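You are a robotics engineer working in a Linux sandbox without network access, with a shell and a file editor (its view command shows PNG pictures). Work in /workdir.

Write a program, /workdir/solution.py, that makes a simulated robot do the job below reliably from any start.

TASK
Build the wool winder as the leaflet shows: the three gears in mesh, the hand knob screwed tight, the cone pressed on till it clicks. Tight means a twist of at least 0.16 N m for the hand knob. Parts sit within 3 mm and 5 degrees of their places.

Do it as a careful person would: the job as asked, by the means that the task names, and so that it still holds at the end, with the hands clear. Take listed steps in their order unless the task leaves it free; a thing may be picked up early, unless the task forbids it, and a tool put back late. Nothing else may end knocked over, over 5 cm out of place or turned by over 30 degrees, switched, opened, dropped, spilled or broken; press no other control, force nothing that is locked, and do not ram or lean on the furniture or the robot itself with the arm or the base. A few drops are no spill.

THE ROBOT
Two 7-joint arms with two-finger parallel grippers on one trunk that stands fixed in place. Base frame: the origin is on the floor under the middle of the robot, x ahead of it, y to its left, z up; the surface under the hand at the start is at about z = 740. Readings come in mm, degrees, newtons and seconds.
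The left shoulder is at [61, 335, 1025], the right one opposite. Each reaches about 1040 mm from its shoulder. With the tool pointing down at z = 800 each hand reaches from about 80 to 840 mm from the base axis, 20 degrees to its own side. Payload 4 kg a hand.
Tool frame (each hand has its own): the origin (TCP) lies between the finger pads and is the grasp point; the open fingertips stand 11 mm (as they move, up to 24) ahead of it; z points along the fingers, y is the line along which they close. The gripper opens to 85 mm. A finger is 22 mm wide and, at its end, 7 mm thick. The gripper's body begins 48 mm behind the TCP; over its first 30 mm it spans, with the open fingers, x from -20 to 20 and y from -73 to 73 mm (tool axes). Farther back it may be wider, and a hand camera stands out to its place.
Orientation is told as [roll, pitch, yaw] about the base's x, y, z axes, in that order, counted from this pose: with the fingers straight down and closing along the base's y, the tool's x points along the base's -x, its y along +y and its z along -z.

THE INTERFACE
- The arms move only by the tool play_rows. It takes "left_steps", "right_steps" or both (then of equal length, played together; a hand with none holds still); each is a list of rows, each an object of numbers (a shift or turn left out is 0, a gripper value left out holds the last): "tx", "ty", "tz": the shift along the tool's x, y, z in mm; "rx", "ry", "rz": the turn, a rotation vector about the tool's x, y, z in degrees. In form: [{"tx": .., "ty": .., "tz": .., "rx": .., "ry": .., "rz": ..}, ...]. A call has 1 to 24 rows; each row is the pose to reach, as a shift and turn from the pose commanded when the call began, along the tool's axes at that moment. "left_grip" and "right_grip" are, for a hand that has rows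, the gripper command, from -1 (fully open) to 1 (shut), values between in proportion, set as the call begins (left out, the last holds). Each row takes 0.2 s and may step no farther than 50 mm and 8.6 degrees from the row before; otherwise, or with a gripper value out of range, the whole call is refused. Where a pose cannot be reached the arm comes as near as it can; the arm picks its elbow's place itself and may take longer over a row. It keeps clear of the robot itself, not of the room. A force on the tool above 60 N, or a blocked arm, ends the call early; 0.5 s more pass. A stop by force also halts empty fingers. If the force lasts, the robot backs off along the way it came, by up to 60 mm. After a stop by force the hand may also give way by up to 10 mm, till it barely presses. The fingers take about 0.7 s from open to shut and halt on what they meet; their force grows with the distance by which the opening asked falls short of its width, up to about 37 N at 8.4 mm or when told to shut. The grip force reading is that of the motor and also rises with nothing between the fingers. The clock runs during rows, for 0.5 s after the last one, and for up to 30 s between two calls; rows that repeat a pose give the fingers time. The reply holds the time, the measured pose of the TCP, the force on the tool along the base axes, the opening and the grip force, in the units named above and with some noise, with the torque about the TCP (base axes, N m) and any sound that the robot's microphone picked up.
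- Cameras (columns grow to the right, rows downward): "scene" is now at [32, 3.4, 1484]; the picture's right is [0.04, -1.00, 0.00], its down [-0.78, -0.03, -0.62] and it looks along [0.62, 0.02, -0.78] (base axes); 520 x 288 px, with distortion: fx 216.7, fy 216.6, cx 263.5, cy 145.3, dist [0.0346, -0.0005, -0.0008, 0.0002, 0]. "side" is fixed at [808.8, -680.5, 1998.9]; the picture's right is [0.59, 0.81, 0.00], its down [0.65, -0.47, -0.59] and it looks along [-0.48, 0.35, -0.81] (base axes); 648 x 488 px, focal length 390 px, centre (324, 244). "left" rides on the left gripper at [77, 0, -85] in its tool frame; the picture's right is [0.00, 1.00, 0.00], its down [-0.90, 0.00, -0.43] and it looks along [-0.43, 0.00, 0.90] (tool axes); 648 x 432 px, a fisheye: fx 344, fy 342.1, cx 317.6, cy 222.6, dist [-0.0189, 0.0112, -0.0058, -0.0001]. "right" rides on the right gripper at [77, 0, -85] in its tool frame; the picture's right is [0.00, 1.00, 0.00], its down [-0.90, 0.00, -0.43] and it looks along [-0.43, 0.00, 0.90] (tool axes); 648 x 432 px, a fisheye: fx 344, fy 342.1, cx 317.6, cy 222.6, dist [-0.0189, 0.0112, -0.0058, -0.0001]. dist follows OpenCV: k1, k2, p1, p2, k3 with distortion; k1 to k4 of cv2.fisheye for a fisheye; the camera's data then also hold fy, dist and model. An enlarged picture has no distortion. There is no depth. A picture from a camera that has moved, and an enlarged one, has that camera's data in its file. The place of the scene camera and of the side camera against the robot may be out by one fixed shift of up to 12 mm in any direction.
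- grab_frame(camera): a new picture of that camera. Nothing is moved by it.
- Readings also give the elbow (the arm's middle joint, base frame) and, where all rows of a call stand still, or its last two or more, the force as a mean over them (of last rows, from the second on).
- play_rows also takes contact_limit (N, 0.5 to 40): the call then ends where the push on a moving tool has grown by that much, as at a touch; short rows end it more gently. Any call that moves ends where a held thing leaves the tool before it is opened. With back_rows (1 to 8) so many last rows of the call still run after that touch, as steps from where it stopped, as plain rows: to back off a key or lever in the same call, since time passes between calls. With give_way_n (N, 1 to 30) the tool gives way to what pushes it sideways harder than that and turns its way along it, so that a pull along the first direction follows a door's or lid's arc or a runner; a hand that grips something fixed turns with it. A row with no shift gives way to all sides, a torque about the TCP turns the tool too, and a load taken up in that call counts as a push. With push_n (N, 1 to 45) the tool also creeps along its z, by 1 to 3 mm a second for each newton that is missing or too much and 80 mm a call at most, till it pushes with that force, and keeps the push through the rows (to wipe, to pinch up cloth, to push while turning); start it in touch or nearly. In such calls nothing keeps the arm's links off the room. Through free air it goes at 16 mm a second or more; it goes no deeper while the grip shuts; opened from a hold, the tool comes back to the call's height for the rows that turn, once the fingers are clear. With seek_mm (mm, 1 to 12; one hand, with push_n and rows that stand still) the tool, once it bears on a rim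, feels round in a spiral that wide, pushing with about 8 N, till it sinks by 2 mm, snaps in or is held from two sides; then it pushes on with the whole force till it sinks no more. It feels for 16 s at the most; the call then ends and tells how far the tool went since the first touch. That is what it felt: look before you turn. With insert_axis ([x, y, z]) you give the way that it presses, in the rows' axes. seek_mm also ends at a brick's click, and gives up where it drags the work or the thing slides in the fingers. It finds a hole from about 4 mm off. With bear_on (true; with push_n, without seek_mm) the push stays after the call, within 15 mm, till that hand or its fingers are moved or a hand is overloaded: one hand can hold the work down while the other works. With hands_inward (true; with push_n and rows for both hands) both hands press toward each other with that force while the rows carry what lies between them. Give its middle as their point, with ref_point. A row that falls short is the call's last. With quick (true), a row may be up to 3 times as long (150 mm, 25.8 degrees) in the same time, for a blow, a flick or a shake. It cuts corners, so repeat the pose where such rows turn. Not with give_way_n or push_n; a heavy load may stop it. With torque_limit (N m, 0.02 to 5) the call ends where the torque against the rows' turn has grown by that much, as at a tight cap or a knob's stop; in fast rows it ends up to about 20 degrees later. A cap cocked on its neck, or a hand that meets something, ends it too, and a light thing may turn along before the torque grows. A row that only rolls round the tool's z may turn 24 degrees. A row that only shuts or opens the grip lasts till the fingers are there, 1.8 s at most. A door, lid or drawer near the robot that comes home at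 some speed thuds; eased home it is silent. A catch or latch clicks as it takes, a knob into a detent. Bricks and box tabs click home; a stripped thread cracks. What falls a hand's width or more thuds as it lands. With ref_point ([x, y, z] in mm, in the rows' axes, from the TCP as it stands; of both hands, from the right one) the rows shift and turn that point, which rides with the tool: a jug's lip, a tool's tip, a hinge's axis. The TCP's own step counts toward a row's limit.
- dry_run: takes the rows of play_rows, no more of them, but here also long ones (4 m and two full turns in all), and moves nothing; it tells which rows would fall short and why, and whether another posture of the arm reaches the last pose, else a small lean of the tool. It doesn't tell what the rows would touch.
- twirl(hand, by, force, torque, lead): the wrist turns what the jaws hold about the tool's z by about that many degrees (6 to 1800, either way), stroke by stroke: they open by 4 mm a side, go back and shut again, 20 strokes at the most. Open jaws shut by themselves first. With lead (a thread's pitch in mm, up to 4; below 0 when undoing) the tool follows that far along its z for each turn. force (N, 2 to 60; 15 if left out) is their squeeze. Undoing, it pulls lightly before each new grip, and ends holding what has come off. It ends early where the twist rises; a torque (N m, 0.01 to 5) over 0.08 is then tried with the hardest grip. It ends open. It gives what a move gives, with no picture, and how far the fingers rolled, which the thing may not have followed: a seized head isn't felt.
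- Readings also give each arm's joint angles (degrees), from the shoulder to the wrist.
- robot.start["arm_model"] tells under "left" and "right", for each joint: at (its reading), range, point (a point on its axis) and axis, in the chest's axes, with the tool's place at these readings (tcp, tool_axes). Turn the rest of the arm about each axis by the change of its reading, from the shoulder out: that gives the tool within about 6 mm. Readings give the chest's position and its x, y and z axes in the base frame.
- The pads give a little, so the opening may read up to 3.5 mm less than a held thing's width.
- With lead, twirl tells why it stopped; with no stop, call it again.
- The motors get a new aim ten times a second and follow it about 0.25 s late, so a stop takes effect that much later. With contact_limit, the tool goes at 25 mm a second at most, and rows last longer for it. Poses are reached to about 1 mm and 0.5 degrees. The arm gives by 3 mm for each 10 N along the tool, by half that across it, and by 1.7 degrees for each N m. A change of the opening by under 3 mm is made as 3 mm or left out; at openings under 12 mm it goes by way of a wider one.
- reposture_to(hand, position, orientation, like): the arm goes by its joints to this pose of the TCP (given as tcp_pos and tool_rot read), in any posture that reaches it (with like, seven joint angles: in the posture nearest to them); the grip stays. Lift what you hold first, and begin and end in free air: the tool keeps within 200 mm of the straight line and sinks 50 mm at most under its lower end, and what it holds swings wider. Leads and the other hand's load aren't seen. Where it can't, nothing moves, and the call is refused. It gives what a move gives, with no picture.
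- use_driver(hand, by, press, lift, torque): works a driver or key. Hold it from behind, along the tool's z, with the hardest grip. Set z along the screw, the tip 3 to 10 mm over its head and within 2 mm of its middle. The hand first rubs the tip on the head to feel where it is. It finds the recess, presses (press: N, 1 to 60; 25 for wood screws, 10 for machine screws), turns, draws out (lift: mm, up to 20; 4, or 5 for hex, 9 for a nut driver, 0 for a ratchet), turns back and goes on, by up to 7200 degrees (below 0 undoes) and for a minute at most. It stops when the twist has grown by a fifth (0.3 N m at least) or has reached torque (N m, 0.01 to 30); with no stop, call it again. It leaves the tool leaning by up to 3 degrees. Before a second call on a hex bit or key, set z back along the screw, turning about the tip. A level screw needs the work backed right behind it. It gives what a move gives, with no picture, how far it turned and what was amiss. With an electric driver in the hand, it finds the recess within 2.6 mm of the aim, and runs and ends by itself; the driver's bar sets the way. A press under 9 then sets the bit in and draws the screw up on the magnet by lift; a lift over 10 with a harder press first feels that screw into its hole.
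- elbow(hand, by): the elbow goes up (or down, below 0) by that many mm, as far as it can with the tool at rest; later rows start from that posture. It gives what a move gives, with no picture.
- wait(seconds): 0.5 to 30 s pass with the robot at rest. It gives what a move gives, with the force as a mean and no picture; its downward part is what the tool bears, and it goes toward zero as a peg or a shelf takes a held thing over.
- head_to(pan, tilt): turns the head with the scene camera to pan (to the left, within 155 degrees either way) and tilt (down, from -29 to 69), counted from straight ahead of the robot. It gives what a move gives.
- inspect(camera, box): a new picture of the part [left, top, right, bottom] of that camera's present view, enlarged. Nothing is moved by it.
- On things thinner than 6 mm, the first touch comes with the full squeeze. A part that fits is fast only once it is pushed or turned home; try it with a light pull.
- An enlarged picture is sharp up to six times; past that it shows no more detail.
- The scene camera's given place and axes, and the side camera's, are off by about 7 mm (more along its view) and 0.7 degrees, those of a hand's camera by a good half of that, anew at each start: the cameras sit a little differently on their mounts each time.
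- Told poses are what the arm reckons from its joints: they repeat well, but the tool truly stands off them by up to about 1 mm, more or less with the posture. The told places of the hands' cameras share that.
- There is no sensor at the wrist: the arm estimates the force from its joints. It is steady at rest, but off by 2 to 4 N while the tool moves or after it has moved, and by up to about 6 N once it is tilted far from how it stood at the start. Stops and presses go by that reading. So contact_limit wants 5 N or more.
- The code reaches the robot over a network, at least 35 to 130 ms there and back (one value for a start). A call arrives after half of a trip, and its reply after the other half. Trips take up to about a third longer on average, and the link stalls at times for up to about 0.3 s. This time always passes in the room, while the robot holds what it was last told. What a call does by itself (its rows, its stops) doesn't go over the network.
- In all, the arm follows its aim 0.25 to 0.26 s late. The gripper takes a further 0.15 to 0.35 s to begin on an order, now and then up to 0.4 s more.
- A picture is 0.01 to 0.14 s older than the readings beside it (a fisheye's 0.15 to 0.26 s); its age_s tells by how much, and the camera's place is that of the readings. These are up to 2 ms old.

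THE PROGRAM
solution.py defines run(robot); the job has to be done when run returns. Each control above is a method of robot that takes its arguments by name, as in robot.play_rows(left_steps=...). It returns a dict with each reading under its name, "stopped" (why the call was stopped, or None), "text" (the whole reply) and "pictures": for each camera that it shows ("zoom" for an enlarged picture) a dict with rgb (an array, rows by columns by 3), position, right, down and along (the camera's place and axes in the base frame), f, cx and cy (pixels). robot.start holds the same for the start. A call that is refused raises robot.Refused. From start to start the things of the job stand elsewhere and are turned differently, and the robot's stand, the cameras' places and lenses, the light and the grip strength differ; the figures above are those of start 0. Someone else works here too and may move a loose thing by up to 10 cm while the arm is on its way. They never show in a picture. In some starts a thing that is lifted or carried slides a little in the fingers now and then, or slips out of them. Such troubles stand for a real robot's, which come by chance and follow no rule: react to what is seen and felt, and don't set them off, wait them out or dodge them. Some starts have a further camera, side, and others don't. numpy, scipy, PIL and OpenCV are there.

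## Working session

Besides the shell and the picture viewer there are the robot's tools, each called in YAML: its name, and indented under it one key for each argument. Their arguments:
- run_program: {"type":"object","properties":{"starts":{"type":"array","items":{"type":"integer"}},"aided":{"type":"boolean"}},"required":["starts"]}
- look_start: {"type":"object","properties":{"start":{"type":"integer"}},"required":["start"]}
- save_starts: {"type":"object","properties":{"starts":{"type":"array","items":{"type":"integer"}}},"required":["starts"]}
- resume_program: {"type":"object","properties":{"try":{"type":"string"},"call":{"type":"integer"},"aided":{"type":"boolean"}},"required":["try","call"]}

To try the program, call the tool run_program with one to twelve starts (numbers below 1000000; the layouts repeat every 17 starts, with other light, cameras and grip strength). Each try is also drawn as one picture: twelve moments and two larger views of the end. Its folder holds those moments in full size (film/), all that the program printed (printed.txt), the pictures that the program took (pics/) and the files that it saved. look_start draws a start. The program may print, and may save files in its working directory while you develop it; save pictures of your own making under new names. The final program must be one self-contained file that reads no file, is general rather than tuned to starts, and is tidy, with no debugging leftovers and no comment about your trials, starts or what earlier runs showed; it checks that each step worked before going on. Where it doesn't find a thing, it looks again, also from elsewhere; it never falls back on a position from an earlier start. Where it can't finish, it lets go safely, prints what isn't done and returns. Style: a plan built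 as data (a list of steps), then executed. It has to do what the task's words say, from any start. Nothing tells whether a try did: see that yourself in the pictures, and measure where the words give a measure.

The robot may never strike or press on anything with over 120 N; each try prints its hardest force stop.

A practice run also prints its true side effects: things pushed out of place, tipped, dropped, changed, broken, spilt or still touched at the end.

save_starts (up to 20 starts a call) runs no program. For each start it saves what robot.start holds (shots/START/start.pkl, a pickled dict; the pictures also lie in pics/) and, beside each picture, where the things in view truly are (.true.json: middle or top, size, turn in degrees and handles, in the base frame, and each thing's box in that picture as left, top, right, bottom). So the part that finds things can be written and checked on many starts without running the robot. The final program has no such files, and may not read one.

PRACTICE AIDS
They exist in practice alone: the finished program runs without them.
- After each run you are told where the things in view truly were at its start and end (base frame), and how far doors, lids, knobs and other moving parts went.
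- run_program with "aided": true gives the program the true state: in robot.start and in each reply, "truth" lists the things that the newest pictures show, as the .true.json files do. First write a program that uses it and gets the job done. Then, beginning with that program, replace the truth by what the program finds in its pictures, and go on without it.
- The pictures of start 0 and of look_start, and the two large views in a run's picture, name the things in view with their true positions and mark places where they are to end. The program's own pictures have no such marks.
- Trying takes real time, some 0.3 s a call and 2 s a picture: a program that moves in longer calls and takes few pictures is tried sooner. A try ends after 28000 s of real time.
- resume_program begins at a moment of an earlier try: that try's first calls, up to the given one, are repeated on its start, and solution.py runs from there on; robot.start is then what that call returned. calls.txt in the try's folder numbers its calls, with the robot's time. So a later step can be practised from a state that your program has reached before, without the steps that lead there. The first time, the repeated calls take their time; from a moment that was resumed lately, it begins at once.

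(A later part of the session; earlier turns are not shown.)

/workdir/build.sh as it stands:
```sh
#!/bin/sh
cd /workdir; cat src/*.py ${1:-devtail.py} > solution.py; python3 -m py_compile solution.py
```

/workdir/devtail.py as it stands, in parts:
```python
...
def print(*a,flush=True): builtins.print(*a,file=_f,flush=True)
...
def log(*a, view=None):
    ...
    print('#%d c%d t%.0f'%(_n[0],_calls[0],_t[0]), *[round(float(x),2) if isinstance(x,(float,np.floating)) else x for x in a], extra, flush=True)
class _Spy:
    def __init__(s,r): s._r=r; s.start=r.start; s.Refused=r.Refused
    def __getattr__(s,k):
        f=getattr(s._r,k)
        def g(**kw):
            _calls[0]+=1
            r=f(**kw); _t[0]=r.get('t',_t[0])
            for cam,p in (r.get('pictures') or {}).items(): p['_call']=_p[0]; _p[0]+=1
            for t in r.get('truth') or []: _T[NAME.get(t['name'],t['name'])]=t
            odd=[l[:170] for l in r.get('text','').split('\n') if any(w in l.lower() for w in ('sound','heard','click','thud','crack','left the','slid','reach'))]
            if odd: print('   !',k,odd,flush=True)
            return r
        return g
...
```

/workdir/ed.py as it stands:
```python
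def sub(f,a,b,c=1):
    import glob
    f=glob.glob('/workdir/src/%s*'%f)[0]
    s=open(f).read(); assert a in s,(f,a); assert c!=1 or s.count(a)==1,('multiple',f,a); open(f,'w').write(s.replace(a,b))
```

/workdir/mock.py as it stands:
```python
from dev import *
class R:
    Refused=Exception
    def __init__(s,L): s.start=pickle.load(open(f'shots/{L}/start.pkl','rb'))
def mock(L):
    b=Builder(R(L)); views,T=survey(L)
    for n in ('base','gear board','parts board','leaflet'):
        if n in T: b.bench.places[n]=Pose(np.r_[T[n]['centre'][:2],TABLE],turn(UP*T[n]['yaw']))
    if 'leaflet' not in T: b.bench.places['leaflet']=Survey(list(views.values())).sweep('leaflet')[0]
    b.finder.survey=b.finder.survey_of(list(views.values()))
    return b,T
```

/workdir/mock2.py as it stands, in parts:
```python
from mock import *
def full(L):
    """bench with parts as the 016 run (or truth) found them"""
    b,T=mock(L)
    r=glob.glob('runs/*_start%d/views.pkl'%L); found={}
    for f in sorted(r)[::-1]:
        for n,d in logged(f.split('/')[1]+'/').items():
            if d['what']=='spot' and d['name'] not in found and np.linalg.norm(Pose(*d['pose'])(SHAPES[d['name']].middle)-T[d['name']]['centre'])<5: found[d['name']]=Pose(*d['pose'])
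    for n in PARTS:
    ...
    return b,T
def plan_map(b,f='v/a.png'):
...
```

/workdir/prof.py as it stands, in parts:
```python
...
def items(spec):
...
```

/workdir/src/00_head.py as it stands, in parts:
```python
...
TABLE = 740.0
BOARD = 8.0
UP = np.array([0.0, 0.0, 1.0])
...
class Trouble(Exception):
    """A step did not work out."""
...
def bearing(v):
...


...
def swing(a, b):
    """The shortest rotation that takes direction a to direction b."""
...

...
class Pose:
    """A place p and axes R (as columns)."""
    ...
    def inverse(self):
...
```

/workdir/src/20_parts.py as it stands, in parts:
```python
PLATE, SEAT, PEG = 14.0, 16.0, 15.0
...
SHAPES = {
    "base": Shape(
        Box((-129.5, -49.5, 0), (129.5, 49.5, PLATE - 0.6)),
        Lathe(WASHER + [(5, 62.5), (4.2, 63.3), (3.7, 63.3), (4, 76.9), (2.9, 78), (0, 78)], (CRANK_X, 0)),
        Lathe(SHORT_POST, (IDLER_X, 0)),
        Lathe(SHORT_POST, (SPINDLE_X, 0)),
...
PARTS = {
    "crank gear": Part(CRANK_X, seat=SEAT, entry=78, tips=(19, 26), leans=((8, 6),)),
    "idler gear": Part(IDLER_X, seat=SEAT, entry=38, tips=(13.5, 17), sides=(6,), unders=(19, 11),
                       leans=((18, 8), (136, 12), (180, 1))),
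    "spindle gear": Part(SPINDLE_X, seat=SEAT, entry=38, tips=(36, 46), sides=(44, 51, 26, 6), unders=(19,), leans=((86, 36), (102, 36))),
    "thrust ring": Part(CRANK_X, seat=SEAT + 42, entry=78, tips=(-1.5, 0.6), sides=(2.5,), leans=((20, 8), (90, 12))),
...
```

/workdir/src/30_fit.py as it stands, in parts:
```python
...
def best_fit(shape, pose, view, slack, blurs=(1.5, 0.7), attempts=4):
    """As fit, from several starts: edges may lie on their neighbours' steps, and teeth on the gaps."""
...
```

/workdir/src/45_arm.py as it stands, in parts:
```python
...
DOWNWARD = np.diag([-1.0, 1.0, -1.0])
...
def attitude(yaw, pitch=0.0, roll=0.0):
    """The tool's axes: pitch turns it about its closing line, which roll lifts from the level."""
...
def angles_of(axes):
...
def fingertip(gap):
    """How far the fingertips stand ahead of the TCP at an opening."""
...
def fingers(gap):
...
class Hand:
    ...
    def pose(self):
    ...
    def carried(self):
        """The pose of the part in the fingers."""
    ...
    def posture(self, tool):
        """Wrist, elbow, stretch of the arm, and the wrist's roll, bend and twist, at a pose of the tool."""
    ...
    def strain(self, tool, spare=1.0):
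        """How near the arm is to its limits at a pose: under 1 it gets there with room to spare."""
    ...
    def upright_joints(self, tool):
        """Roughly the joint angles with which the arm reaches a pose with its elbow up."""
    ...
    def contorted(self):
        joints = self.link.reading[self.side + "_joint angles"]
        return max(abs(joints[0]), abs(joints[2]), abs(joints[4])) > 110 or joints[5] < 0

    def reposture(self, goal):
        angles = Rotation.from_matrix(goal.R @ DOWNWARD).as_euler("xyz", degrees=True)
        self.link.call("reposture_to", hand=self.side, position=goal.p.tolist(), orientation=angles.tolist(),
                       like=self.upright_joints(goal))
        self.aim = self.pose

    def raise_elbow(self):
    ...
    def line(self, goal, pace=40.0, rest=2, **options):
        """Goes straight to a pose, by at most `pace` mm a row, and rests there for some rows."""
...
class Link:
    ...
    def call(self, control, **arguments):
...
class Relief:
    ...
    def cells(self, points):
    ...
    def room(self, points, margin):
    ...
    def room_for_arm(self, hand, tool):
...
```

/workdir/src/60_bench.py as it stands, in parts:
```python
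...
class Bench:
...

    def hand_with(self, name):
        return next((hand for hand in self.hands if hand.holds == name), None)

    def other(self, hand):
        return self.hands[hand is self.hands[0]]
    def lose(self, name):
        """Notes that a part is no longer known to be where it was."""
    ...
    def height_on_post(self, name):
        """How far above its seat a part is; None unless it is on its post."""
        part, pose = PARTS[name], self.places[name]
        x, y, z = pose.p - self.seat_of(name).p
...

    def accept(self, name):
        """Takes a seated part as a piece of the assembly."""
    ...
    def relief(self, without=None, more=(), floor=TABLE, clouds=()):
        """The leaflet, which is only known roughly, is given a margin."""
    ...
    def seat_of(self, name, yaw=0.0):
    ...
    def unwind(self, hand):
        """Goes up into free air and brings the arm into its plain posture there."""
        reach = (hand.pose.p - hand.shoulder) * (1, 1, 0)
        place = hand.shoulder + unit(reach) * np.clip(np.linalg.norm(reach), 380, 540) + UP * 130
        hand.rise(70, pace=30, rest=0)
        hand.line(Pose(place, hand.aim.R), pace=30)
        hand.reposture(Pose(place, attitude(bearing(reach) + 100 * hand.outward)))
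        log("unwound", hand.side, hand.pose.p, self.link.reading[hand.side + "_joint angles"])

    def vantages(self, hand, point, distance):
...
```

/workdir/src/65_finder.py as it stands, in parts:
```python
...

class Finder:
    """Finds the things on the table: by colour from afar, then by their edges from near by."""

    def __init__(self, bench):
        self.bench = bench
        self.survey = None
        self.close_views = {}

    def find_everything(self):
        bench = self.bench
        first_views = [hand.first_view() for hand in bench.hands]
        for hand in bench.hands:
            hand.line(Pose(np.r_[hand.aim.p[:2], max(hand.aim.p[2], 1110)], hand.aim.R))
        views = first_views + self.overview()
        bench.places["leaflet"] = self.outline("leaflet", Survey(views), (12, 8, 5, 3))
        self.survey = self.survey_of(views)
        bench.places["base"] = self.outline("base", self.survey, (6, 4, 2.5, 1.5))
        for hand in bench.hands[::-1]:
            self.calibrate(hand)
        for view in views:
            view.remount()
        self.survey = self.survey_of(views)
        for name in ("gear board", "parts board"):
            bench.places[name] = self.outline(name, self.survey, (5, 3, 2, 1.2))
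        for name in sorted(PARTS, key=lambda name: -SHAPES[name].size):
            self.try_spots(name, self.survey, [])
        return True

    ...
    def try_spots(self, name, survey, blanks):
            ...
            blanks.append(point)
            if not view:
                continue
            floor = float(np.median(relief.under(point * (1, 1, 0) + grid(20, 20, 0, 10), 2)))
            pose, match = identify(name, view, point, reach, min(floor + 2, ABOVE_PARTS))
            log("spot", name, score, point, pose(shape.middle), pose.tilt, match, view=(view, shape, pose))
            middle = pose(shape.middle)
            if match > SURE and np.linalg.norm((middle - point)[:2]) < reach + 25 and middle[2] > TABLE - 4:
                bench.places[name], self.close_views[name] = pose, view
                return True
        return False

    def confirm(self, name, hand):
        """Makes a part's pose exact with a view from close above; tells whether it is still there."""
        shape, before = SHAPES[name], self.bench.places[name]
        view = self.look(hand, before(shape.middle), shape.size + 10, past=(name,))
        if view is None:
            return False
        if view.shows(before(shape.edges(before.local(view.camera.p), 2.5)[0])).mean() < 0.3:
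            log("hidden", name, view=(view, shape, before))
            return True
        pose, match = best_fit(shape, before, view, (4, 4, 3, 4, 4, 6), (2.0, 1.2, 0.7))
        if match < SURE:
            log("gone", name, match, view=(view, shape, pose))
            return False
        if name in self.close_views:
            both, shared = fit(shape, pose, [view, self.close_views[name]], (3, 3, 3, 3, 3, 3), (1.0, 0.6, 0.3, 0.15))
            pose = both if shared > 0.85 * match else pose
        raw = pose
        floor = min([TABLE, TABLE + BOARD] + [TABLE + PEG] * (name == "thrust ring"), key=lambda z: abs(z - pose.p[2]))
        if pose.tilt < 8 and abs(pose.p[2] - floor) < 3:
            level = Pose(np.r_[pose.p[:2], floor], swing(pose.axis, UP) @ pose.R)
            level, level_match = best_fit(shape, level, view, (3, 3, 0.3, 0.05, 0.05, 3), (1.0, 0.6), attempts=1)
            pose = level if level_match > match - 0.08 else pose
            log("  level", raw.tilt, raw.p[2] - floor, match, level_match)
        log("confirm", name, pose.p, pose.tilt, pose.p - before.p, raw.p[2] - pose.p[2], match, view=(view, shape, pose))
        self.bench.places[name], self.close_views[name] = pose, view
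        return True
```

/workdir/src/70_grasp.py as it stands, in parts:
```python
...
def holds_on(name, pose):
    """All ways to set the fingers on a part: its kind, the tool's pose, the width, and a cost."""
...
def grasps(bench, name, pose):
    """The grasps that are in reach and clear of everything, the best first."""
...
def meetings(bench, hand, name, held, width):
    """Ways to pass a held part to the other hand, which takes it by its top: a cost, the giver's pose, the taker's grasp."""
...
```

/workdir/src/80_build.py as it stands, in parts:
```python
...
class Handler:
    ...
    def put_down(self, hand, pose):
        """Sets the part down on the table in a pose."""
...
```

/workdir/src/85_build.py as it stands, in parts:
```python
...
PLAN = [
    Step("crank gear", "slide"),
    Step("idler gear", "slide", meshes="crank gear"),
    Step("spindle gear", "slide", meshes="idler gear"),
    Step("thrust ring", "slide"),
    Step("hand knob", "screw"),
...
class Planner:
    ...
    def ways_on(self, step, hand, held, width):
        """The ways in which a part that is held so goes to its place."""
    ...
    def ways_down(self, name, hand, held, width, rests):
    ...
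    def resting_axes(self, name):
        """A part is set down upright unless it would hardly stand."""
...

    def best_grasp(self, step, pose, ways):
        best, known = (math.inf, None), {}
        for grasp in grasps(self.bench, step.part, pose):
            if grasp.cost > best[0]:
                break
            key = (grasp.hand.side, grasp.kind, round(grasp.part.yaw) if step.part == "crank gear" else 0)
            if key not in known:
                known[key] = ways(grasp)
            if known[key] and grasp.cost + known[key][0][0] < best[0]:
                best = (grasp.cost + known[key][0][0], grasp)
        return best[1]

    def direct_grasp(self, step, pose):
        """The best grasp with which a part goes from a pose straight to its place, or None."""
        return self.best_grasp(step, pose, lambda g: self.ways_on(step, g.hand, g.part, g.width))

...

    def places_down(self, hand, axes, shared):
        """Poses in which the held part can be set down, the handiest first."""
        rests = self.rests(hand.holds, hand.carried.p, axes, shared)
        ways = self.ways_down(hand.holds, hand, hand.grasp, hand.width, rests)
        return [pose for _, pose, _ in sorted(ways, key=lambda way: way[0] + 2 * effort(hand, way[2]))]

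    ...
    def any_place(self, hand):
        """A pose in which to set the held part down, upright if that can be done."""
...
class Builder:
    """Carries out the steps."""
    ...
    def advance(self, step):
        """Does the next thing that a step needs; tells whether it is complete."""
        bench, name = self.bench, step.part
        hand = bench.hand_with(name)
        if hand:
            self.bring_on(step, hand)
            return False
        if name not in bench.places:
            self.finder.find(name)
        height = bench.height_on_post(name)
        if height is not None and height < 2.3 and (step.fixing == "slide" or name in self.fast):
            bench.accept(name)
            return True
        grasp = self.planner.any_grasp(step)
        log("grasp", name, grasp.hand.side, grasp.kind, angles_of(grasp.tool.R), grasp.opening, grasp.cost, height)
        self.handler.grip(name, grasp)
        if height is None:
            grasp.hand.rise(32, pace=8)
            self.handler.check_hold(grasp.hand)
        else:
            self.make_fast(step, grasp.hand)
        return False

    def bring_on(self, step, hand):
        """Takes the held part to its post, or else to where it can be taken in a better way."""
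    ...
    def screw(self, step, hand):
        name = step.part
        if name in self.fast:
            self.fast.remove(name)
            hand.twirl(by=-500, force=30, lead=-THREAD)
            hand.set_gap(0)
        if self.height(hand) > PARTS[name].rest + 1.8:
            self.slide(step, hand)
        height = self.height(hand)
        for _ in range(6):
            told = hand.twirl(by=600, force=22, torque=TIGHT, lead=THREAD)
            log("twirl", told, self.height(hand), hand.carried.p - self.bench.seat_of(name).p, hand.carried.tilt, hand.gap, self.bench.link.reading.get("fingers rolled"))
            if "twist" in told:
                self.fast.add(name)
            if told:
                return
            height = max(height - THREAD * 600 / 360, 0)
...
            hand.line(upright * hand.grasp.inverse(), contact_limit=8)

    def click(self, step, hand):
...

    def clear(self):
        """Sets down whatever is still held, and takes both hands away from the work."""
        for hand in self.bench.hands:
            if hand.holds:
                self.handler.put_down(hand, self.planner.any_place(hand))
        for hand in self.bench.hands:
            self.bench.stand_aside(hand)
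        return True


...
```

```bash
cd /workdir; awk '/platter: in place/{f=1} f' runs/020_start35/log.txt | grep -v cand | cut -c1-230 | head -36; echo; grep -E "SHORT|ROUTE|unwound|gone|hidden|put down|offered|taken|CPU|^[a-z].*: [^i]" runs/020_start{38,49,44,39,40,43,45,42,47,36}/log.txt | cut -c10-170
```

```text
platter: in place
#141 c199 t572 grasp winding cone right ('side', 58, 90, 1, 14) [-150.2     2.97   -0.  ] 54.78 2.21 None 
#142 c201 t577 confirm winding cone [ 574.74 -246.69  767.41] 92.61 [-0.69  3.38 -0.59] 0.0 0.59  |err [ 1. -0.  1.] tilt 93
#143 c204 t582 confirm winding cone [ 575.   -246.54  767.41] 92.6 [0.26 0.15 0.  ] 0.0 0.57  |err [ 1. -0.  1.] tilt 93
#144 c205 t584 gap 31.6 30.78 [-0.6   0.51  0.44] 
#145 c207 t586 held [58.12  0.72 10.35] [ 0.17 -0.27  0.29] [ 0.   -0.07 -0.05] 0.67 31.6 19.82 
winding cone: reposture_to was refused: it found no way there; nothing moved
winding cone: reposture_to was refused: it found no way there; nothing moved
winding cone: reposture_to was refused: it found no way there; nothing moved
#146 c223 t625 held [58.23  0.6  10.39] [ 0.01 -0.03  0.03] [-0.   -0.    0.11] 0.63 31.6 19.59 
#147 c225 t629 put down winding cone stopped in row 12 (right hand): the force on the tool changed by as much as was asked; the commanded pose now lies on the row's line, as far along as the tool got [403.48 159.58 758.31] 90.33 [
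#148 c230 t635 confirm winding cone [403.25 159.06 759.21] 92.59 [-0.24 -0.72  0.3 ] 0.0 0.7  |err [1. 0. 1.] tilt 93
#149 c230 t635 grasp winding cone left ('side', 45, 60, -1, 10) [ 59.9  -32.59   0.  ] 56.34 1.35 None 
#150 c235 t651 confirm winding cone [402.75 158.43 758.98] 92.64 [-0.5  -0.62 -0.23] 0.0 0.67  |err [ 0. -0.  1.] tilt 93
#151 c238 t656 confirm winding cone [402.09 157.72 759.13] 92.7 [-0.66 -0.72  0.15] 0.0 0.69  |err [-0. -1.  1.] tilt 93
#152 c239 t658 gap 33.1 32.34 [0.59 0.69 0.44] 
#153 c241 t660 held [-37.8   -0.26  35.76] [ 0.2  -0.58  0.32] [ 0.06 -0.04  0.1 ] 0.67 33.1 20.04 
#154 c244 t667 base [563.77 -38.53 740.02] 146.14 [0.44 0.77 0.02] 0.5  |err [ 2. -1.  0.] tilt 0
#155 c245 t667 held [-37.88  -0.7   35.83] [ 0.08 -0.05 -0.06] [0.   0.   0.01] 0.67 33.1 19.57 
#156 c248 t670 held [-37.65  -0.57  35.82] [-0.09 -0.01 -0.08] [ 0.01 -0.03  0.02] 0.68 33.1 18.45 
#157 c249 t673 lower 2.7 [0.9 0.5 0.6] 33.1 stopped in row 12 (left hand): the force on the tool changed 
#158 c250 t675 push 12 2.47 [528.29 -14.83 807.47] [-0.9  2.9 12.5] 33.1 
#159 c251 t677 push 18 2.41 [528.37 -14.96 807.41] [-1.7  3.9 17.6] 33.1 
   ! play_rows ['heard: snap']
#160 c252 t679 push 24 1.26 [527.85 -14.92 806.26] [-4.3  4.4 23.9] 33.1 
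#161 c253 t681 eased 1.23 [-2.9  2.9 17.7] 
#162 c254 t682 eased 1.21 [-2.1  1.8 12.7] 
#163 c255 t683 eased 1.29 [-1.5  0.7  8.1] 
#164 c256 t684 eased 1.24 [-1.1  0.1  5. ] 
#165 c262 t695 base [562.91 -39.51 740.04] 144.82 [-0.86 -0.98  0.04] 0.33  |err [ 1. -2.  0.] tilt 0
#166 c262 t695 POST winding cone [ 0.21 -0.21  1.85] 0.3 -271.01 0.75 1  |err [ 0. -1.  2.] tilt 0
winding cone: in place
#167 c262 t695 grasp yarn guide right ('end', 59, 0) [-75.     0.08  -0.33] 46.0 0.55 None 
#168 c267 t708   level 0.3 0.49 0.74 0.72 
#169 c267 t708 confirm yarn guide [ 664.11 -316.27  748.36] 0.1 [0.63 0.74 0.02] 0.14 0.74  |err [ 0. -0.  1.] tilt 0
#170 c270 t713   level 0.49 0.67 0.69 0.68 

start38/log.txt:CPU 45 s, calls 245, t 650, rss 342 MB
start49/log.txt:CPU 41 s, calls 251, t 646, rss 349 MB
start44/log.txt:#129 c174 t383 put down hand knob None [559.81  79.4  739.46] 0.01 [-3.9  0.5  4.8] 
start44/log.txt:#169 c245 t695 offered [ 0.48 -1.33  0.16] 1.09 0.65 0.81  |err [ 2. -1. -0.] tilt 44
start44/log.txt:#170 c247 t698 offered [ 0.47 -1.21 -0.24] 1.11 0.63 0.79  |err [ 2. -1. -1.] tilt 44
start44/log.txt:#171 c249 t702 taken 30.4 29.89 [ 1.  -1.5  1.7] [-1.3 -1.9 -8.3] 
start44/log.txt:#201 c291 t780 put down yarn guide stopped in row 12 (left hand): the force on the tool changed by as much as was asked; the commanded pose now l
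start44/log.txt:CPU 62 s, calls 318, t 823, rss 339 MB
start39/log.txt:#149 c203 t580 unwound right [ 553.4 -165.9 1155. ] [16.1, 31.1, -4.8, 44.5, 2.5, 104.5, 79.1] 
start39/log.txt:CPU 47 s, calls 252, t 674, rss 349 MB
start40/log.txt:CPU 49 s, calls 278, t 722, rss 350 MB
start43/log.txt:CPU 41 s, calls 244, t 646, rss 342 MB
start45/log.txt:CPU 43 s, calls 247, t 640, rss 340 MB
start42/log.txt:CPU 42 s, calls 248, t 665, rss 340 MB
start47/log.txt:CPU 40 s, calls 243, t 630, rss 340 MB
start36/log.txt:#189 c246 t665 put down yarn guide None [ 701.45 -435.77  750.61] 89.9 [-0.4 -0.5  2.2] 
start36/log.txt:#197 c264 t711 put down yarn guide stopped in row 11 (right hand): the force on the tool changed by as much as was asked; the commanded pose now 
start36/log.txt:#200 c272 t726 unwound right [ 548.1 -382.2 1154.3] [-8.4, 26.0, -4.1, 53.0, 1.8, 101.2, 79.4] 
start36/log.txt:CPU 80 s, calls 300, t 782, rss 347 MB
```

```bash
cd /workdir; python3 - <<'E'
from mock2 import *
b,T=full(12); be=b.bench; name='hand knob'; pose=be.places[name]
for n in ('crank gear','idler gear','spindle gear','thrust ring'): be.places[n]=be.seat_of(n); be.built.append(n)
around,bare=be.relief(name,[(name,pose)]),be.relief(name); h=be.hands[1]
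print(pose.p, be.places['winding cone'].p,be.places['winding cone'].axis)
for kind,tool,width,cost in holds_on(name,pose):
    if kind[2]==0 and 0<=angles_of(tool.R)[0]<179: print(kind,angles_of(tool.R)[0].round(),round(bare.room(tool(fingers(round(width)).cloud),2),1),round(h.strain(tool),2),round(around.room_for_arm(h,tool),1),[round(around.room(tool(fingers(g).cloud),2),1) for g in (35,39,44)])
hh=around.heights; i,j=around.cells(pose.p); im=np.uint8(np.clip((cv2.dilate(hh,np.ones((2,2)))-TABLE)*5,0,255))[i-45:i+45,j-45:j+60][::-1,::-1]
Image.fromarray(cv2.resize(im,None,fx=6,fy=6,interpolation=0)).save('v/a.png')
E
```

```text
[ 461. -350.  740.] [ 469.21 -322.3   760.1 ] [-0.78  0.62 -0.06]
('end', 4, 0) 0.0 -33.2 0.85 33.4 [-32.5, -33.0, -32.3]
('end', 4, 0) 15.0 -34.0 2.02 33.4 [-33.3, -32.8, -32.3]
('end', 4, 0) 30.0 -32.0 1000000.0 33.4 [-31.3, -31.9, -30.8]
('end', 4, 0) 45.0 -28.7 7.03 33.4 [-27.7, -27.3, -26.5]
('end', 4, 0) 60.0 -23.6 1.21 33.4 [-22.9, -22.4, -15.6]
('end', 4, 0) 75.0 -4.0 0.66 33.4 [-3.3, -2.8, -2.1]
('end', 4, 0) 90.0 -4.0 0.56 33.4 [-3.3, -2.8, -2.1]
('end', 4, 0) 105.0 -4.0 0.56 33.4 [-3.3, -2.8, -2.1]
('end', 4, 0) 120.0 -4.0 0.56 33.4 [-3.3, -2.8, -2.1]
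('end', 4, 0) 135.0 -27.7 0.56 33.4 [-25.1, -3.8, -30.4]
('end', 4, 0) 150.0 -33.2 0.56 33.4 [-33.3, -33.0, -32.3]
('end', 4, 0) 165.0 -32.0 0.56 33.4 [-32.5, -33.0, -32.3]
('end', 9.5, 0) 0.0 -27.7 0.88 38.9 [-27.0, -27.5, -26.8]
('end', 9.5, 0) 15.0 -28.5 2.19 38.9 [-27.8, -27.3, -26.8]
('end', 9.5, 0) 30.0 -26.5 1000000.0 38.9 [-25.8, -26.4, -25.3]
('end', 9.5, 0) 45.0 -23.2 5.59 38.9 [-22.2, -21.8, -21.0]
('end', 9.5, 0) 60.0 -18.1 1.16 38.9 [-17.4, -16.9, -10.1]
('end', 9.5, 0) 75.0 1.5 0.65 38.9 [2.2, 2.7, 3.4]
('end', 9.5, 0) 90.0 1.5 0.54 38.9 [2.2, 2.7, 3.4]
('end', 9.5, 0) 105.0 1.5 0.54 38.9 [2.2, 2.7, 3.4]
('end', 9.5, 0) 120.0 1.5 0.54 38.9 [2.2, 2.7, 3.4]
('end', 9.5, 0) 135.0 -22.2 0.54 38.9 [-19.6, 1.7, -24.9]
('end', 9.5, 0) 150.0 -27.7 0.54 38.9 [-27.8, -27.5, -26.8]
('end', 9.5, 0) 165.0 -26.5 0.54 38.9 [-27.0, -27.5, -26.8]
```

View /workdir/v/a.png

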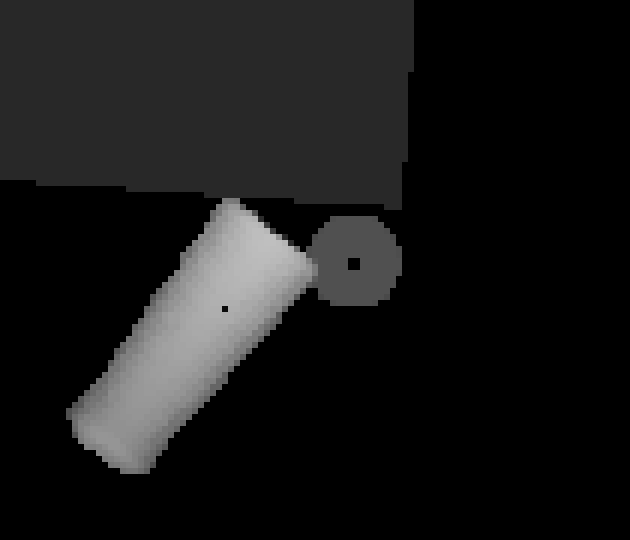

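```bash
cd /workdir; grep -E "outline|spot (winding|hand)" runs/020_start46/log.txt | cut -c1-140 | head -9; sed -n '207,224p' runs/020_start35/calls.txt | tr '\n' ';'; echo; grep -E "grasp yarn|put down|held|confirm yarn" runs/020_start36/log.txt | tail -22 | cut -c1-170
```

```text
#3 c19 t44 outline leaflet 1.18 [836.  88. 740.] [834.27  84.15 740.  ] -90.65 0.08 
#4 c19 t44 outline base 0.76 [544. -24. 740.] [541.44 -17.52 740.  ] 54.99 0.08 
#7 c39 t97 outline gear board 0.77 [584. 248. 740.] [585.   251.35 740.  ] 93.63 0.44 
#8 c39 t97 outline parts board 0.79 [ 596. -280.  740.] [ 597.14 -278.36  740.  ] -94.24 0.32 
#19 c45 t114 spot winding cone 0.48 [ 456. -316.  764.] [ 432.41 -295.1   758.23] 92.47 0.52  |err [-1. -0.  2.] tilt 93
#48 c59 t151 spot hand knob 0.35 [ 460. -356.  758.] [ 460.14 -351.12  746.29] 0.51 0.62  |err [-1. -1. -2.] tilt 0
#111 c146 t305 spot hand knob 0.45 [ 464. -348.  758.] [ 460.95 -351.7   745.83] 1.04 0.63  |err [-0. -2. -2.] tilt 0
#116 c149 t309 spot hand knob 0.46 [ 468. -348.  758.] [ 460.37 -351.67  746.07] 0.7 0.63  |err [-1. -2. -2.] tilt 0
#121 c152 t312 spot hand knob 0.45 [ 468. -348.  758.] [ 460.49 -351.67  746.5 ] 0.64 0.64  |err [-1. -2. -1.] tilt 0
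207 586.3 s inspect;208 591.2 s play_rows;209 593.6 s play_rows;210 594.9 s play_rows;211 597.2 s play_rows;212 601.4 s play_rows;213 602.7 s play_rows;214 605.0 s play_rows;215 609.1 s play_rows;216 610.5 s play_rows;217 612.8 s play_rows;218 621.6 s play_rows;219 624.8 s play_rows;220 624.9 s inspect;221 626.5 s play_rows;222 629.4 s play_rows;223 630.6 s play_rows;224 632.1 s play_rows;
#169 c209 t581 held [-38.74   0.55  34.59] [-0.   -0.06 -0.05] [-0.01 -0.01 -0.02] 0.72 33.3 21.15 
#170 c212 t584 held [-38.63   0.13  34.71] [ 0.01 -0.06 -0.03] [ 0.   -0.02  0.  ] 0.71 33.3 21.03 
#183 c230 t622 grasp yarn guide right ('side', 70.5, 90, 1, 10) [-142.85   -4.25    0.  ] 45.95 1.7 None 
#184 c235 t641 confirm yarn guide [ 729.99 -352.44  745.92] 85.45 [ 0.54  0.06 -0.79] 0.0 0.68  |err [-0. -0. -1.] tilt 86
#185 c238 t646 confirm yarn guide [ 730.72 -352.26  745.87] 85.47 [ 0.73  0.18 -0.04] 0.0 0.58  |err [ 1. -0. -1.] tilt 86
#187 c242 t652 held [70.97  0.96 14.14] [0.36 1.57 0.38] [ 0.01 -0.26  0.24] 0.66 21.6 16.85 
#188 c244 t660 held [71.85  1.08 14.39] [-0.14  0.1   0.04] [ 0.   -0.1  -0.03] 0.63 21.6 16.63 
#189 c246 t665 put down yarn guide None [ 701.45 -435.77  750.61] 89.9 [-0.4 -0.5  2.2] 
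#190 c251 t671 confirm yarn guide [ 702.94 -435.17  745.93] 85.29 [ 1.44  0.56 -4.43] 0.0 0.58  |err [ 0. -1. -1.] tilt 86
#191 c251 t671 grasp yarn guide right ('side', 70.5, 60, -1, 7) [-60.02 -25.29  -0.  ] 45.95 1.42 None 
#192 c254 t688 confirm yarn guide [ 702.92 -434.44  746.48] 86.45 [-0.01  0.73  0.55] 0.0 0.75  |err [ 0. -1. -1.] tilt 86
#193 c257 t693 confirm yarn guide [ 702.75 -433.33  746.61] 86.49 [-0.17  1.12  0.13] 0.0 0.83  |err [ 0.  1. -1.] tilt 86
#195 c260 t698 held [-60.06   0.36  52.34] [ 0.06 -0.41 -0.03] [-0.1  -0.04 -0.18] 0.7 22.1 17.56 
#196 c262 t707 held [-59.85   0.21  52.37] [-0.12 -0.08 -0.06] [ 0.03 -0.09  0.06] 0.72 21.6 17.45 
#197 c264 t711 put down yarn guide stopped in row 11 (right hand): the force on the tool changed by as much as was asked; the commanded pose now lies on the row's line, a
#198 c269 t717 confirm yarn guide [ 616.22 -420.91  746.56] 86.46 [ 0.64 -0.24 -4.6 ] 0.0 0.71  |err [-0.  0. -1.] tilt 86
#199 c269 t717 grasp yarn guide left ('side', 70.5, 45, -1, 3.5) [-30.57 -41.46  -0.  ] 45.95 2.8 None 
#201 c277 t741 confirm yarn guide [ 616.2  -421.08  746.56] 86.38 [-0.02 -0.18 -0.  ] 0.0 0.78  |err [-1. -0. -1.] tilt 86
#202 c280 t746 confirm yarn guide [ 616.29 -421.14  746.59] 86.32 [ 0.09 -0.06  0.04] 0.0 0.8  |err [-0. -0. -1.] tilt 86
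#204 c284 t751 held [-48.87   0.23  70.62] [0.13 0.06 0.41] [-0.14  0.26 -0.16] 0.7 21.6 15.62 
#206 c288 t760 held [-47.17   0.35  71.65] [ 0.67 -0.18  1.08] [0.02 1.14 0.  ] 0.68 21.6 15.47 
#207 c291 t764 held [-46.81  -0.16  71.98] [ 0.25 -0.17  0.17] [0.03 0.16 0.03] 0.66 21.6 15.27 
```

```bash
cd /workdir; ls runs/020_start35; cat runs/020_start35/printed.txt | head; head -c 600 runs/020_start35/calls.txt; grep -n "unwound" -B3 runs/020_start39/log.txt | cut -c1-200
```

```text
calls.txt
film
film.png
log.txt
o010_spot.jpg
o015_spot.jpg
o020_spot.jpg
o025_spot.jpg
o030_spot.jpg
o035_spot.jpg
o040_spot.jpg
o045_spot.jpg
o048_confirm.jpg
o050_confirm.jpg
o052_held.jpg
o053_base.jpg
o054_held.jpg
o055_held.jpg
o057_base.jpg
o058_POST.jpg
o060_gone.jpg
o065_spot.jpg
o067_confirm.jpg
o068_confirm.jpg
o071_held.jpg
o072_base.jpg
o074_held.jpg
o075_held.jpg
o077_base.jpg
o078_POST.jpg
o081_confirm.jpg
o083_confirm.jpg
o085_held.jpg
o086_base.jpg
o088_held.jpg
o089_held.jpg
o091_base.jpg
o092_POST.jpg
o095_confirm.jpg
o097_confirm.jpg
o100_held.jpg
o101_base.jpg
o102_held.jpg
o103_held.jpg
o107_base.jpg
o108_POST.jpg
o111_confirm.jpg
o113_confirm.jpg
o115_held.jpg
o116_base.jpg
o117_held.jpg
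o118_held.jpg
o126_base.jpg
o127_POST.jpg
o130_confirm.jpg
o132_confirm.jpg
o134_held.jpg
o135_base.jpg
o136_held.jpg
o137_held.jpg
o139_base.jpg
o140_POST.jpg
o142_confirm.jpg
o143_confirm.jpg
o145_held.jpg
o146_held.jpg
o148_confirm.jpg
o150_confirm.jpg
o151_confirm.jpg
o153_held.jpg
o154_base.jpg
o155_held.jpg
o156_held.jpg
o165_base.jpg
o166_POST.jpg
o169_confirm.jpg
o171_confirm.jpg
o173_held.jpg
o174_base.jpg
o175_held.jpg
o176_held.jpg
o178_base.jpg
o179_POST.jpg
pics
printed.txt
solution.py
views.pkl
VERDICT ok
idler gear: it is no longer where it was
winding cone: reposture_to was refused: it found no way there; nothing moved
winding cone: reposture_to was refused: it found no way there; nothing moved
winding cone: reposture_to was refused: it found no way there; nothing moved
1 1.6 s play_rows
2 2.7 s play_rows
3 3.9 s play_rows
4 5.2 s play_rows
5 11.9 s reposture_to
6 15.0 s play_rows
7 19.2 s play_rows
8 19.2 s grab_frame
9 23.9 s play_rows
10 24.6 s play_rows
11 29.3 s play_rows
12 30.0 s play_rows
13 30.1 s grab_frame
14 34.7 s play_rows
15 35.5 s play_rows
16 35.5 s grab_frame
17 35.6 s inspect
18 35.6 s inspect
19 43.2 s play_rows
20 45.0 s play_rows
21 45.0 s inspect
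22 49.3 s play_rows
23 49.3 s inspect
24 53.6 s play_rows
25 53.6 s inspect
26 57.9 s play_rows
27 57.9 s inspect
28 63.1 s play_rows
29 65.8 s play_rows
30 70.5 s play_rows
31 72.8 s play_rows152-#146 c197 t567 confirm winding cone [ 605.73 -160.44  766.05] 93.13 [-0.32 -0.2  -0.11] 0.0 0.69  |err [-1. -0. -0.] tilt 93
153-#147 c198 t569 gap 33.1 32.34 [0.04 0.21 0.11] 
154-#148 c200 t571 held [-38.6   -0.14  35.95] [ 0.17  0.14 -0.13] [-0.11 -0.1  -0.19] 0.68 33.1 19.48 
155:#149 c203 t580 unwound right [ 553.4 -165.9 1155. ] [16.1, 31.1, -4.8, 44.5, 2.5, 104.5, 79.1] 
```

```bash
cd /workdir; python3 - <<'E'
from mock import *
for L in range(17):
    b=Builder(R(L)); o=[]
    for h in b.bench.hands:
        j=h.link.reading[h.side+'_joint angles']; w,e,_,roll,bend,tw=h.posture(h.pose)
        o.append('%s el %3.0f dtw %4.0f roll %4.0f c%d'%(np.round(j).astype(int),np.linalg.norm(e-h.link.reading[h.side+'_elbow']),j[6]-h.outward*tw,roll,h.contorted))
    print(L,' | '.join(o))
E
```

```text
0 [ 13  21 -24  79   8  82 143] el  35 dtw    8 roll   16 c0 | [-47  32 -83  88  32  88 143] el 104 dtw  -17 roll  -15 c0
1 [  6  33 -31  76  17  76 144] el   3 dtw    2 roll   18 c0 | [-38  34 -74  92  34  80 140] el  94 dtw  -15 roll  -17 c0
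2 [ -7  27 -38  80  17  78 149] el   1 dtw    1 roll   17 c0 | [-38  29 -75  81  28  91 146] el  76 dtw  -12 roll  -14 c0
3 [ 14  36 -30  58  17  90 141] el   4 dtw    1 roll   17 c0 | [  39   34   83   92  -34   84 -134] el 272 dtw -307 roll  -17 c0
4 [ 24  24 -16  67   7  90 141] el  37 dtw    8 roll   15 c0 | [  20   32   50   77  -24   82 -151] el 181 dtw -325 roll  -17 c0
5 [ -4  30 -42  74  20  83 144] el  16 dtw   -2 roll   17 c0 | [-22  30 -55  88  26  74 144] el  42 dtw   -6 roll  -18 c0
6 [ -1  29 -33  79  16  77 148] el   7 dtw    2 roll   17 c0 | [-28  18 -64  89  16  84 143] el  12 dtw   -1 roll  -14 c0
7 [ -6  31 -44  75  21  82 143] el  23 dtw   -3 roll   17 c0 | [-37  30 -76  82  29  90 144] el  81 dtw  -13 roll  -15 c0
8 [  0  17 -35  83  10  83 145] el  28 dtw    6 roll   15 c0 | [-21  31 -55  88  26  75 143] el  44 dtw   -7 roll  -18 c0
9 [  2  22 -38  84  13  78 140] el  14 dtw    4 roll   16 c0 | [-29  18 -64  90  16  83 144] el   9 dtw   -0 roll  -14 c0
10 [  25   31   46   82  -22   76 -158] el 178 dtw -325 roll   18 c0 | [-12  17 -47  88  13  80 144] el  15 dtw    4 roll  -15 c0
11 [-15  24 -60  83  20  85 135] el  30 dtw   -4 roll   15 c0 | [-28  31 -68  80  29  87 142] el  70 dtw  -11 roll  -16 c0
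12 [ 22  24 -18  77   8  80 140] el  40 dtw    9 roll   16 c0 | [  40   36   81   91  -35   84 -136] el 272 dtw -308 roll  -17 c0
13 [ 24  18 -25  86   8  78 130] el  43 dtw    9 roll   16 c0 | [118 -37  77  91  36  97 141] el 158 dtw  -26 roll  -14 c1
14 [ 12  35 -27  70  16  78 142] el   7 dtw    2 roll   18 c0 | [117 -37  77  92  36  96 140] el 161 dtw  -26 roll  -14 c1
15 [ -1  19 -37  86  11  80 143] el  22 dtw    5 roll   16 c0 | [-28  30 -66  80  27  87 144] el  63 dtw  -10 roll  -16 c0
16 [-15  37 -62  77  32  85 135] el  75 dtw  -12 roll   17 c0 | [-44  32 -82  86  32  90 142] el 103 dtw  -16 roll  -15 c0
```

```bash
cd /workdir; python3 - <<'E'
from ed import sub
sub('45','''        joints = self.link.reading[self.side + "_joint angles"]
        return max(abs(joints[0]), abs(joints[2]), abs(joints[4])) > 110 or joints[5] < 0
''','''        """Whether the arm stands in quite another posture than the one that ways are planned for."""
        joints, (_, elbow, *_, twist) = self.link.reading[self.side + "_joint angles"], self.posture(self.pose)
        astray = np.linalg.norm(elbow - self.link.reading[self.side + "_elbow"])
        if astray > 100 or abs(joints[6] - self.outward * twist) > 30 or max(map(abs, joints[:5:2])) > 110: log("posture", self.side, joints, astray, joints[6] - self.outward * twist)
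        return joints[1] < -25 or joints[5] < 0 or abs(joints[6] - self.outward * twist) > 70 or astray > 200
''')
sub('45','''        angles = Rotation.from_matrix(goal.R @ DOWNWARD).as_euler("xyz", degrees=True)
        self.link.call("reposture_to", hand=self.side, position=goal.p.tolist(), orientation=angles.tolist(),
                       like=self.upright_joints(goal))
        self.aim = self.pose
''','''        """Goes to a pose by the joints, into the plain posture; tells whether the robot found a way."""
        angles = Rotation.from_matrix(goal.R @ DOWNWARD).as_euler("xyz", degrees=True)
        try:
            self.link.call("reposture_to", hand=self.side, position=goal.p.tolist(), orientation=angles.tolist(),
                           like=self.upright_joints(goal))
        except Trouble:
            return False
        self.aim = self.pose
        return True
''')
sub('60','''        hand.reposture(Pose(place, attitude(bearing(reach) + 100 * hand.outward)))
        log("unwound", hand.side, hand.pose.p, self.link.reading[hand.side + "_joint angles"])
''','''        for yaw, lift in product((100, 180, 260), (0, 60)):
            if hand.reposture(Pose(place + UP * lift, attitude(bearing(reach) + yaw * hand.outward))):
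                break
        log("unwound", hand.side, hand.pose.p, yaw, lift, self.link.reading[hand.side + "_joint angles"])
''')
sub('60','''        x, y, z = pose.p - self.seat_of(name).p
        return z if math.hypot(x, y) < 2.8 and pose.tilt < 6 and -4 < z < part.entry - part.seat + 1.5 else None
''','''        x, y, z = pose.p - self.seat_of(name).p
        sunk = part.entry - part.seat - z
        return z if math.hypot(x, y) < (8 if sunk > 5 else 2.8) and pose.tilt < 6 and z > -5 and sunk > -1.5 else None
''')
sub('85','height < 2.3 and','height < 3.2 and')
# level
s=open('src/65_finder.py').read()
i=s.index('        raw = pose\n'); j=s.index('        log("confirm"')
s=s[:i]+'''        raw = pose
        pose = levelled(name, pose, match, view)
'''+s[j:]
s=s.replace('''                bench.places[name], self.close_views[name] = pose, view
                return True''','''                bench.places[name], self.close_views[name] = levelled(name, pose, match, view), view
                return True''')
s=s.replace('''class Finder:''','''def levelled(name, pose, match, view):
    """A part's pose, set level on the table, a board or the peg if the view bears that out as well."""
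    floors = [TABLE, TABLE + BOARD] + [TABLE + PEG] * (name == "thrust ring")
    floor = min(floors, key=lambda z: abs(z - pose.p[2]))
    if pose.tilt > 8 or abs(pose.p[2] - floor) > 3.5:
        return pose
    sight = pose.p - view.camera.p
    start = Pose(pose.p + sight * (floor - pose.p[2]) / sight[2], swing(pose.axis, UP) @ pose.R)
    level, level_match = best_fit(SHAPES[name], start, view, (3, 3, 0.2, 0.05, 0.05, 3), (1.0, 0.6), attempts=1)
    log("  level", pose.tilt, pose.p[2] - floor, match, level_match)
    return level if level_match > match - 0.08 else pose


class Finder:''')
open('src/65_finder.py','w').write(s)
# planner
sub('85','''    def best_grasp(self, step, pose, ways):
        best, known = (math.inf, None), {}
        for grasp in grasps(self.bench, step.part, pose):''','''    def best_grasp(self, name, pose, ways):
        best, known = (math.inf, None), {}
        for grasp in grasps(self.bench, name, pose):''')
sub('85','if step.part == "crank gear" else 0)','if name == "crank gear" else 0)')
s=open('src/85_build.py').read()
i=s.index('        return self.best_grasp(step, pose, lambda g: self.ways_on'); j=s.index('    def places_down(')
s=s[:i]+'''        return self.best_grasp(step.part, pose, lambda g: self.ways_on(step, g.hand, g.part, g.width))

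    def moving_grasp(self, name, axes):
        """The best grasp with which a part can be set down elsewhere with these axes, or None."""
        pose = self.bench.places[name]
        rests = self.rests(name, pose.p, axes, shared=True)
        return self.best_grasp(name, pose, lambda g: self.ways_down(name, g.hand, g.part, g.width, rests))

    def any_grasp(self, step):
        """A direct grasp, or else one with which the part can be brought to a better place or hand; or None."""
        name, pose = step.part, self.bench.places[step.part]
        return (self.direct_grasp(step, pose) or self.moving_grasp(name, self.resting_axes(name))
                or self.best_grasp(name, pose, lambda g: meetings(self.bench, g.hand, name, g.part, g.width))
                or self.moving_grasp(name, pose.R))

    def obstacle(self, name):
        """The nearest loose part that may be in the way of taking another, and a grasp to clear it away."""
        places = self.bench.places
        outline = cKDTree(places[name](SHAPES[name].cloud)[:, :2])
        gaps = {other: outline.query(pose(SHAPES[other].cloud)[:, :2])[0].min() for other, pose in places.items()
                if other in PARTS and other != name and other not in self.bench.built}
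        for other in sorted(gaps, key=gaps.get):
            if grasp := gaps[other] < 60 and self.moving_grasp(other, places[other].R):
                return other, grasp
        self.bench.lose(name)
        raise Trouble("no way to take it was found")

'''+s[j:]
s=s.replace('''        hand = bench.hand_with(name)
        if hand:
            self.bring_on(step, hand)
            return False
''','''        for hand in bench.hands:
            if hand.holds == name:
                self.bring_on(step, hand)
                return False
        self.empty_hands()
''')
s=s.replace('''        grasp = self.planner.any_grasp(step)
''','''        grasp = self.planner.any_grasp(step)
        if grasp is None:
            height, (name, grasp) = None, self.planner.obstacle(name)
''')
s=s.replace('''    def clear(self):
        """Sets down whatever is still held, and takes both hands away from the work."""
        for hand in self.bench.hands:
            if hand.holds:
                self.handler.put_down(hand, self.planner.any_place(hand))
''','''    def empty_hands(self):
        for hand in self.bench.hands:
            if hand.holds:
                self.handler.put_down(hand, self.planner.any_place(hand))

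    def clear(self):
        """Sets down whatever is still held, and takes both hands away from the work."""
        self.empty_hands()
''')
s=s.replace('''            upright = Pose(self.bench.seat_of(name).p + UP * height, swing(hand.carried.axis, UP) @ hand.carried.R)
            hand.line(upright * hand.grasp.inverse(), contact_limit=8)
''','''            centred = self.bench.seat_of(name).p + UP * (height + PARTS[name].tips[0] + fingertip(hand.width))
            hand.line(Pose(centred, swing(hand.aim.axis, -UP) @ hand.aim.R), pace=3, contact_limit=8)
''')
open('src/85_build.py','w').write(s)
sub('60','''    def hand_with(self, name):
        return next((hand for hand in self.hands if hand.holds == name), None)

''','')
# dev fault injection
s=open('devtail.py').read()
s=s.replace("            _calls[0]+=1\n            r=f(**kw);","""            _calls[0]+=1
            r=_fault(s._r,k,kw) or f(**kw);""")
s=s.replace("class _Spy:","""DROP=0.0
_B=[None]; _rng=[None]; _done=set()
_init=Builder.__init__
def _init2(s,r): _init(s,r); _B[0]=s; _rng[0]=np.random.default_rng(int(r.start['pictures']['left']['rgb'].sum()))
Builder.__init__=_init2
def _fault(r,k,kw):
    if not DROP or k!='play_rows' or len(kw)>1: return
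    key=next(iter(kw)); h=_B[0].bench.hands[key[0]=='r']; rows=kw[key]
    if not h.holds or h.holds in _done or len(rows)<9: return
    _done.add(h.holds)
    if _rng[0].random()>DROP: return
    n=int(_rng[0].integers(2,len(rows))); r.play_rows(**{key:rows[:n]}); _calls[0]+=2
    r.play_rows(**{key:[{}]*2,h.side+'_grip':float(1-2*min(h.gap+10,85)/85)}); a=r.play_rows(**{key:[{}]*3,h.side+'_grip':1.0})
    print('DROP',h.holds,np.round(a[h.side+'_tcp_pos'])); a['stopped']='dropped'; return a
class _Spy:""")
open('devtail.py','w').write(s)
E
grep -n "hand_with" src/*.py; sed -i 's/^DROP=.*/DROP=0.6/' devtail.py; ./build.sh; python3 - <<'E'
from mock2 import *
b,T=full(12); be=b.bench
for n in ('crank gear','idler gear','spindle gear','thrust ring'): be.places[n]=be.seat_of(n); be.built.append(n)
g=b.planner.any_grasp(PLAN[4]); print(g.kind); n,g=b.planner.obstacle('hand knob'); print(n,g.kind)
E
```

```text
('end', 9.5, 0)
winding cone ('side', 45, 75, -1, 14)
```

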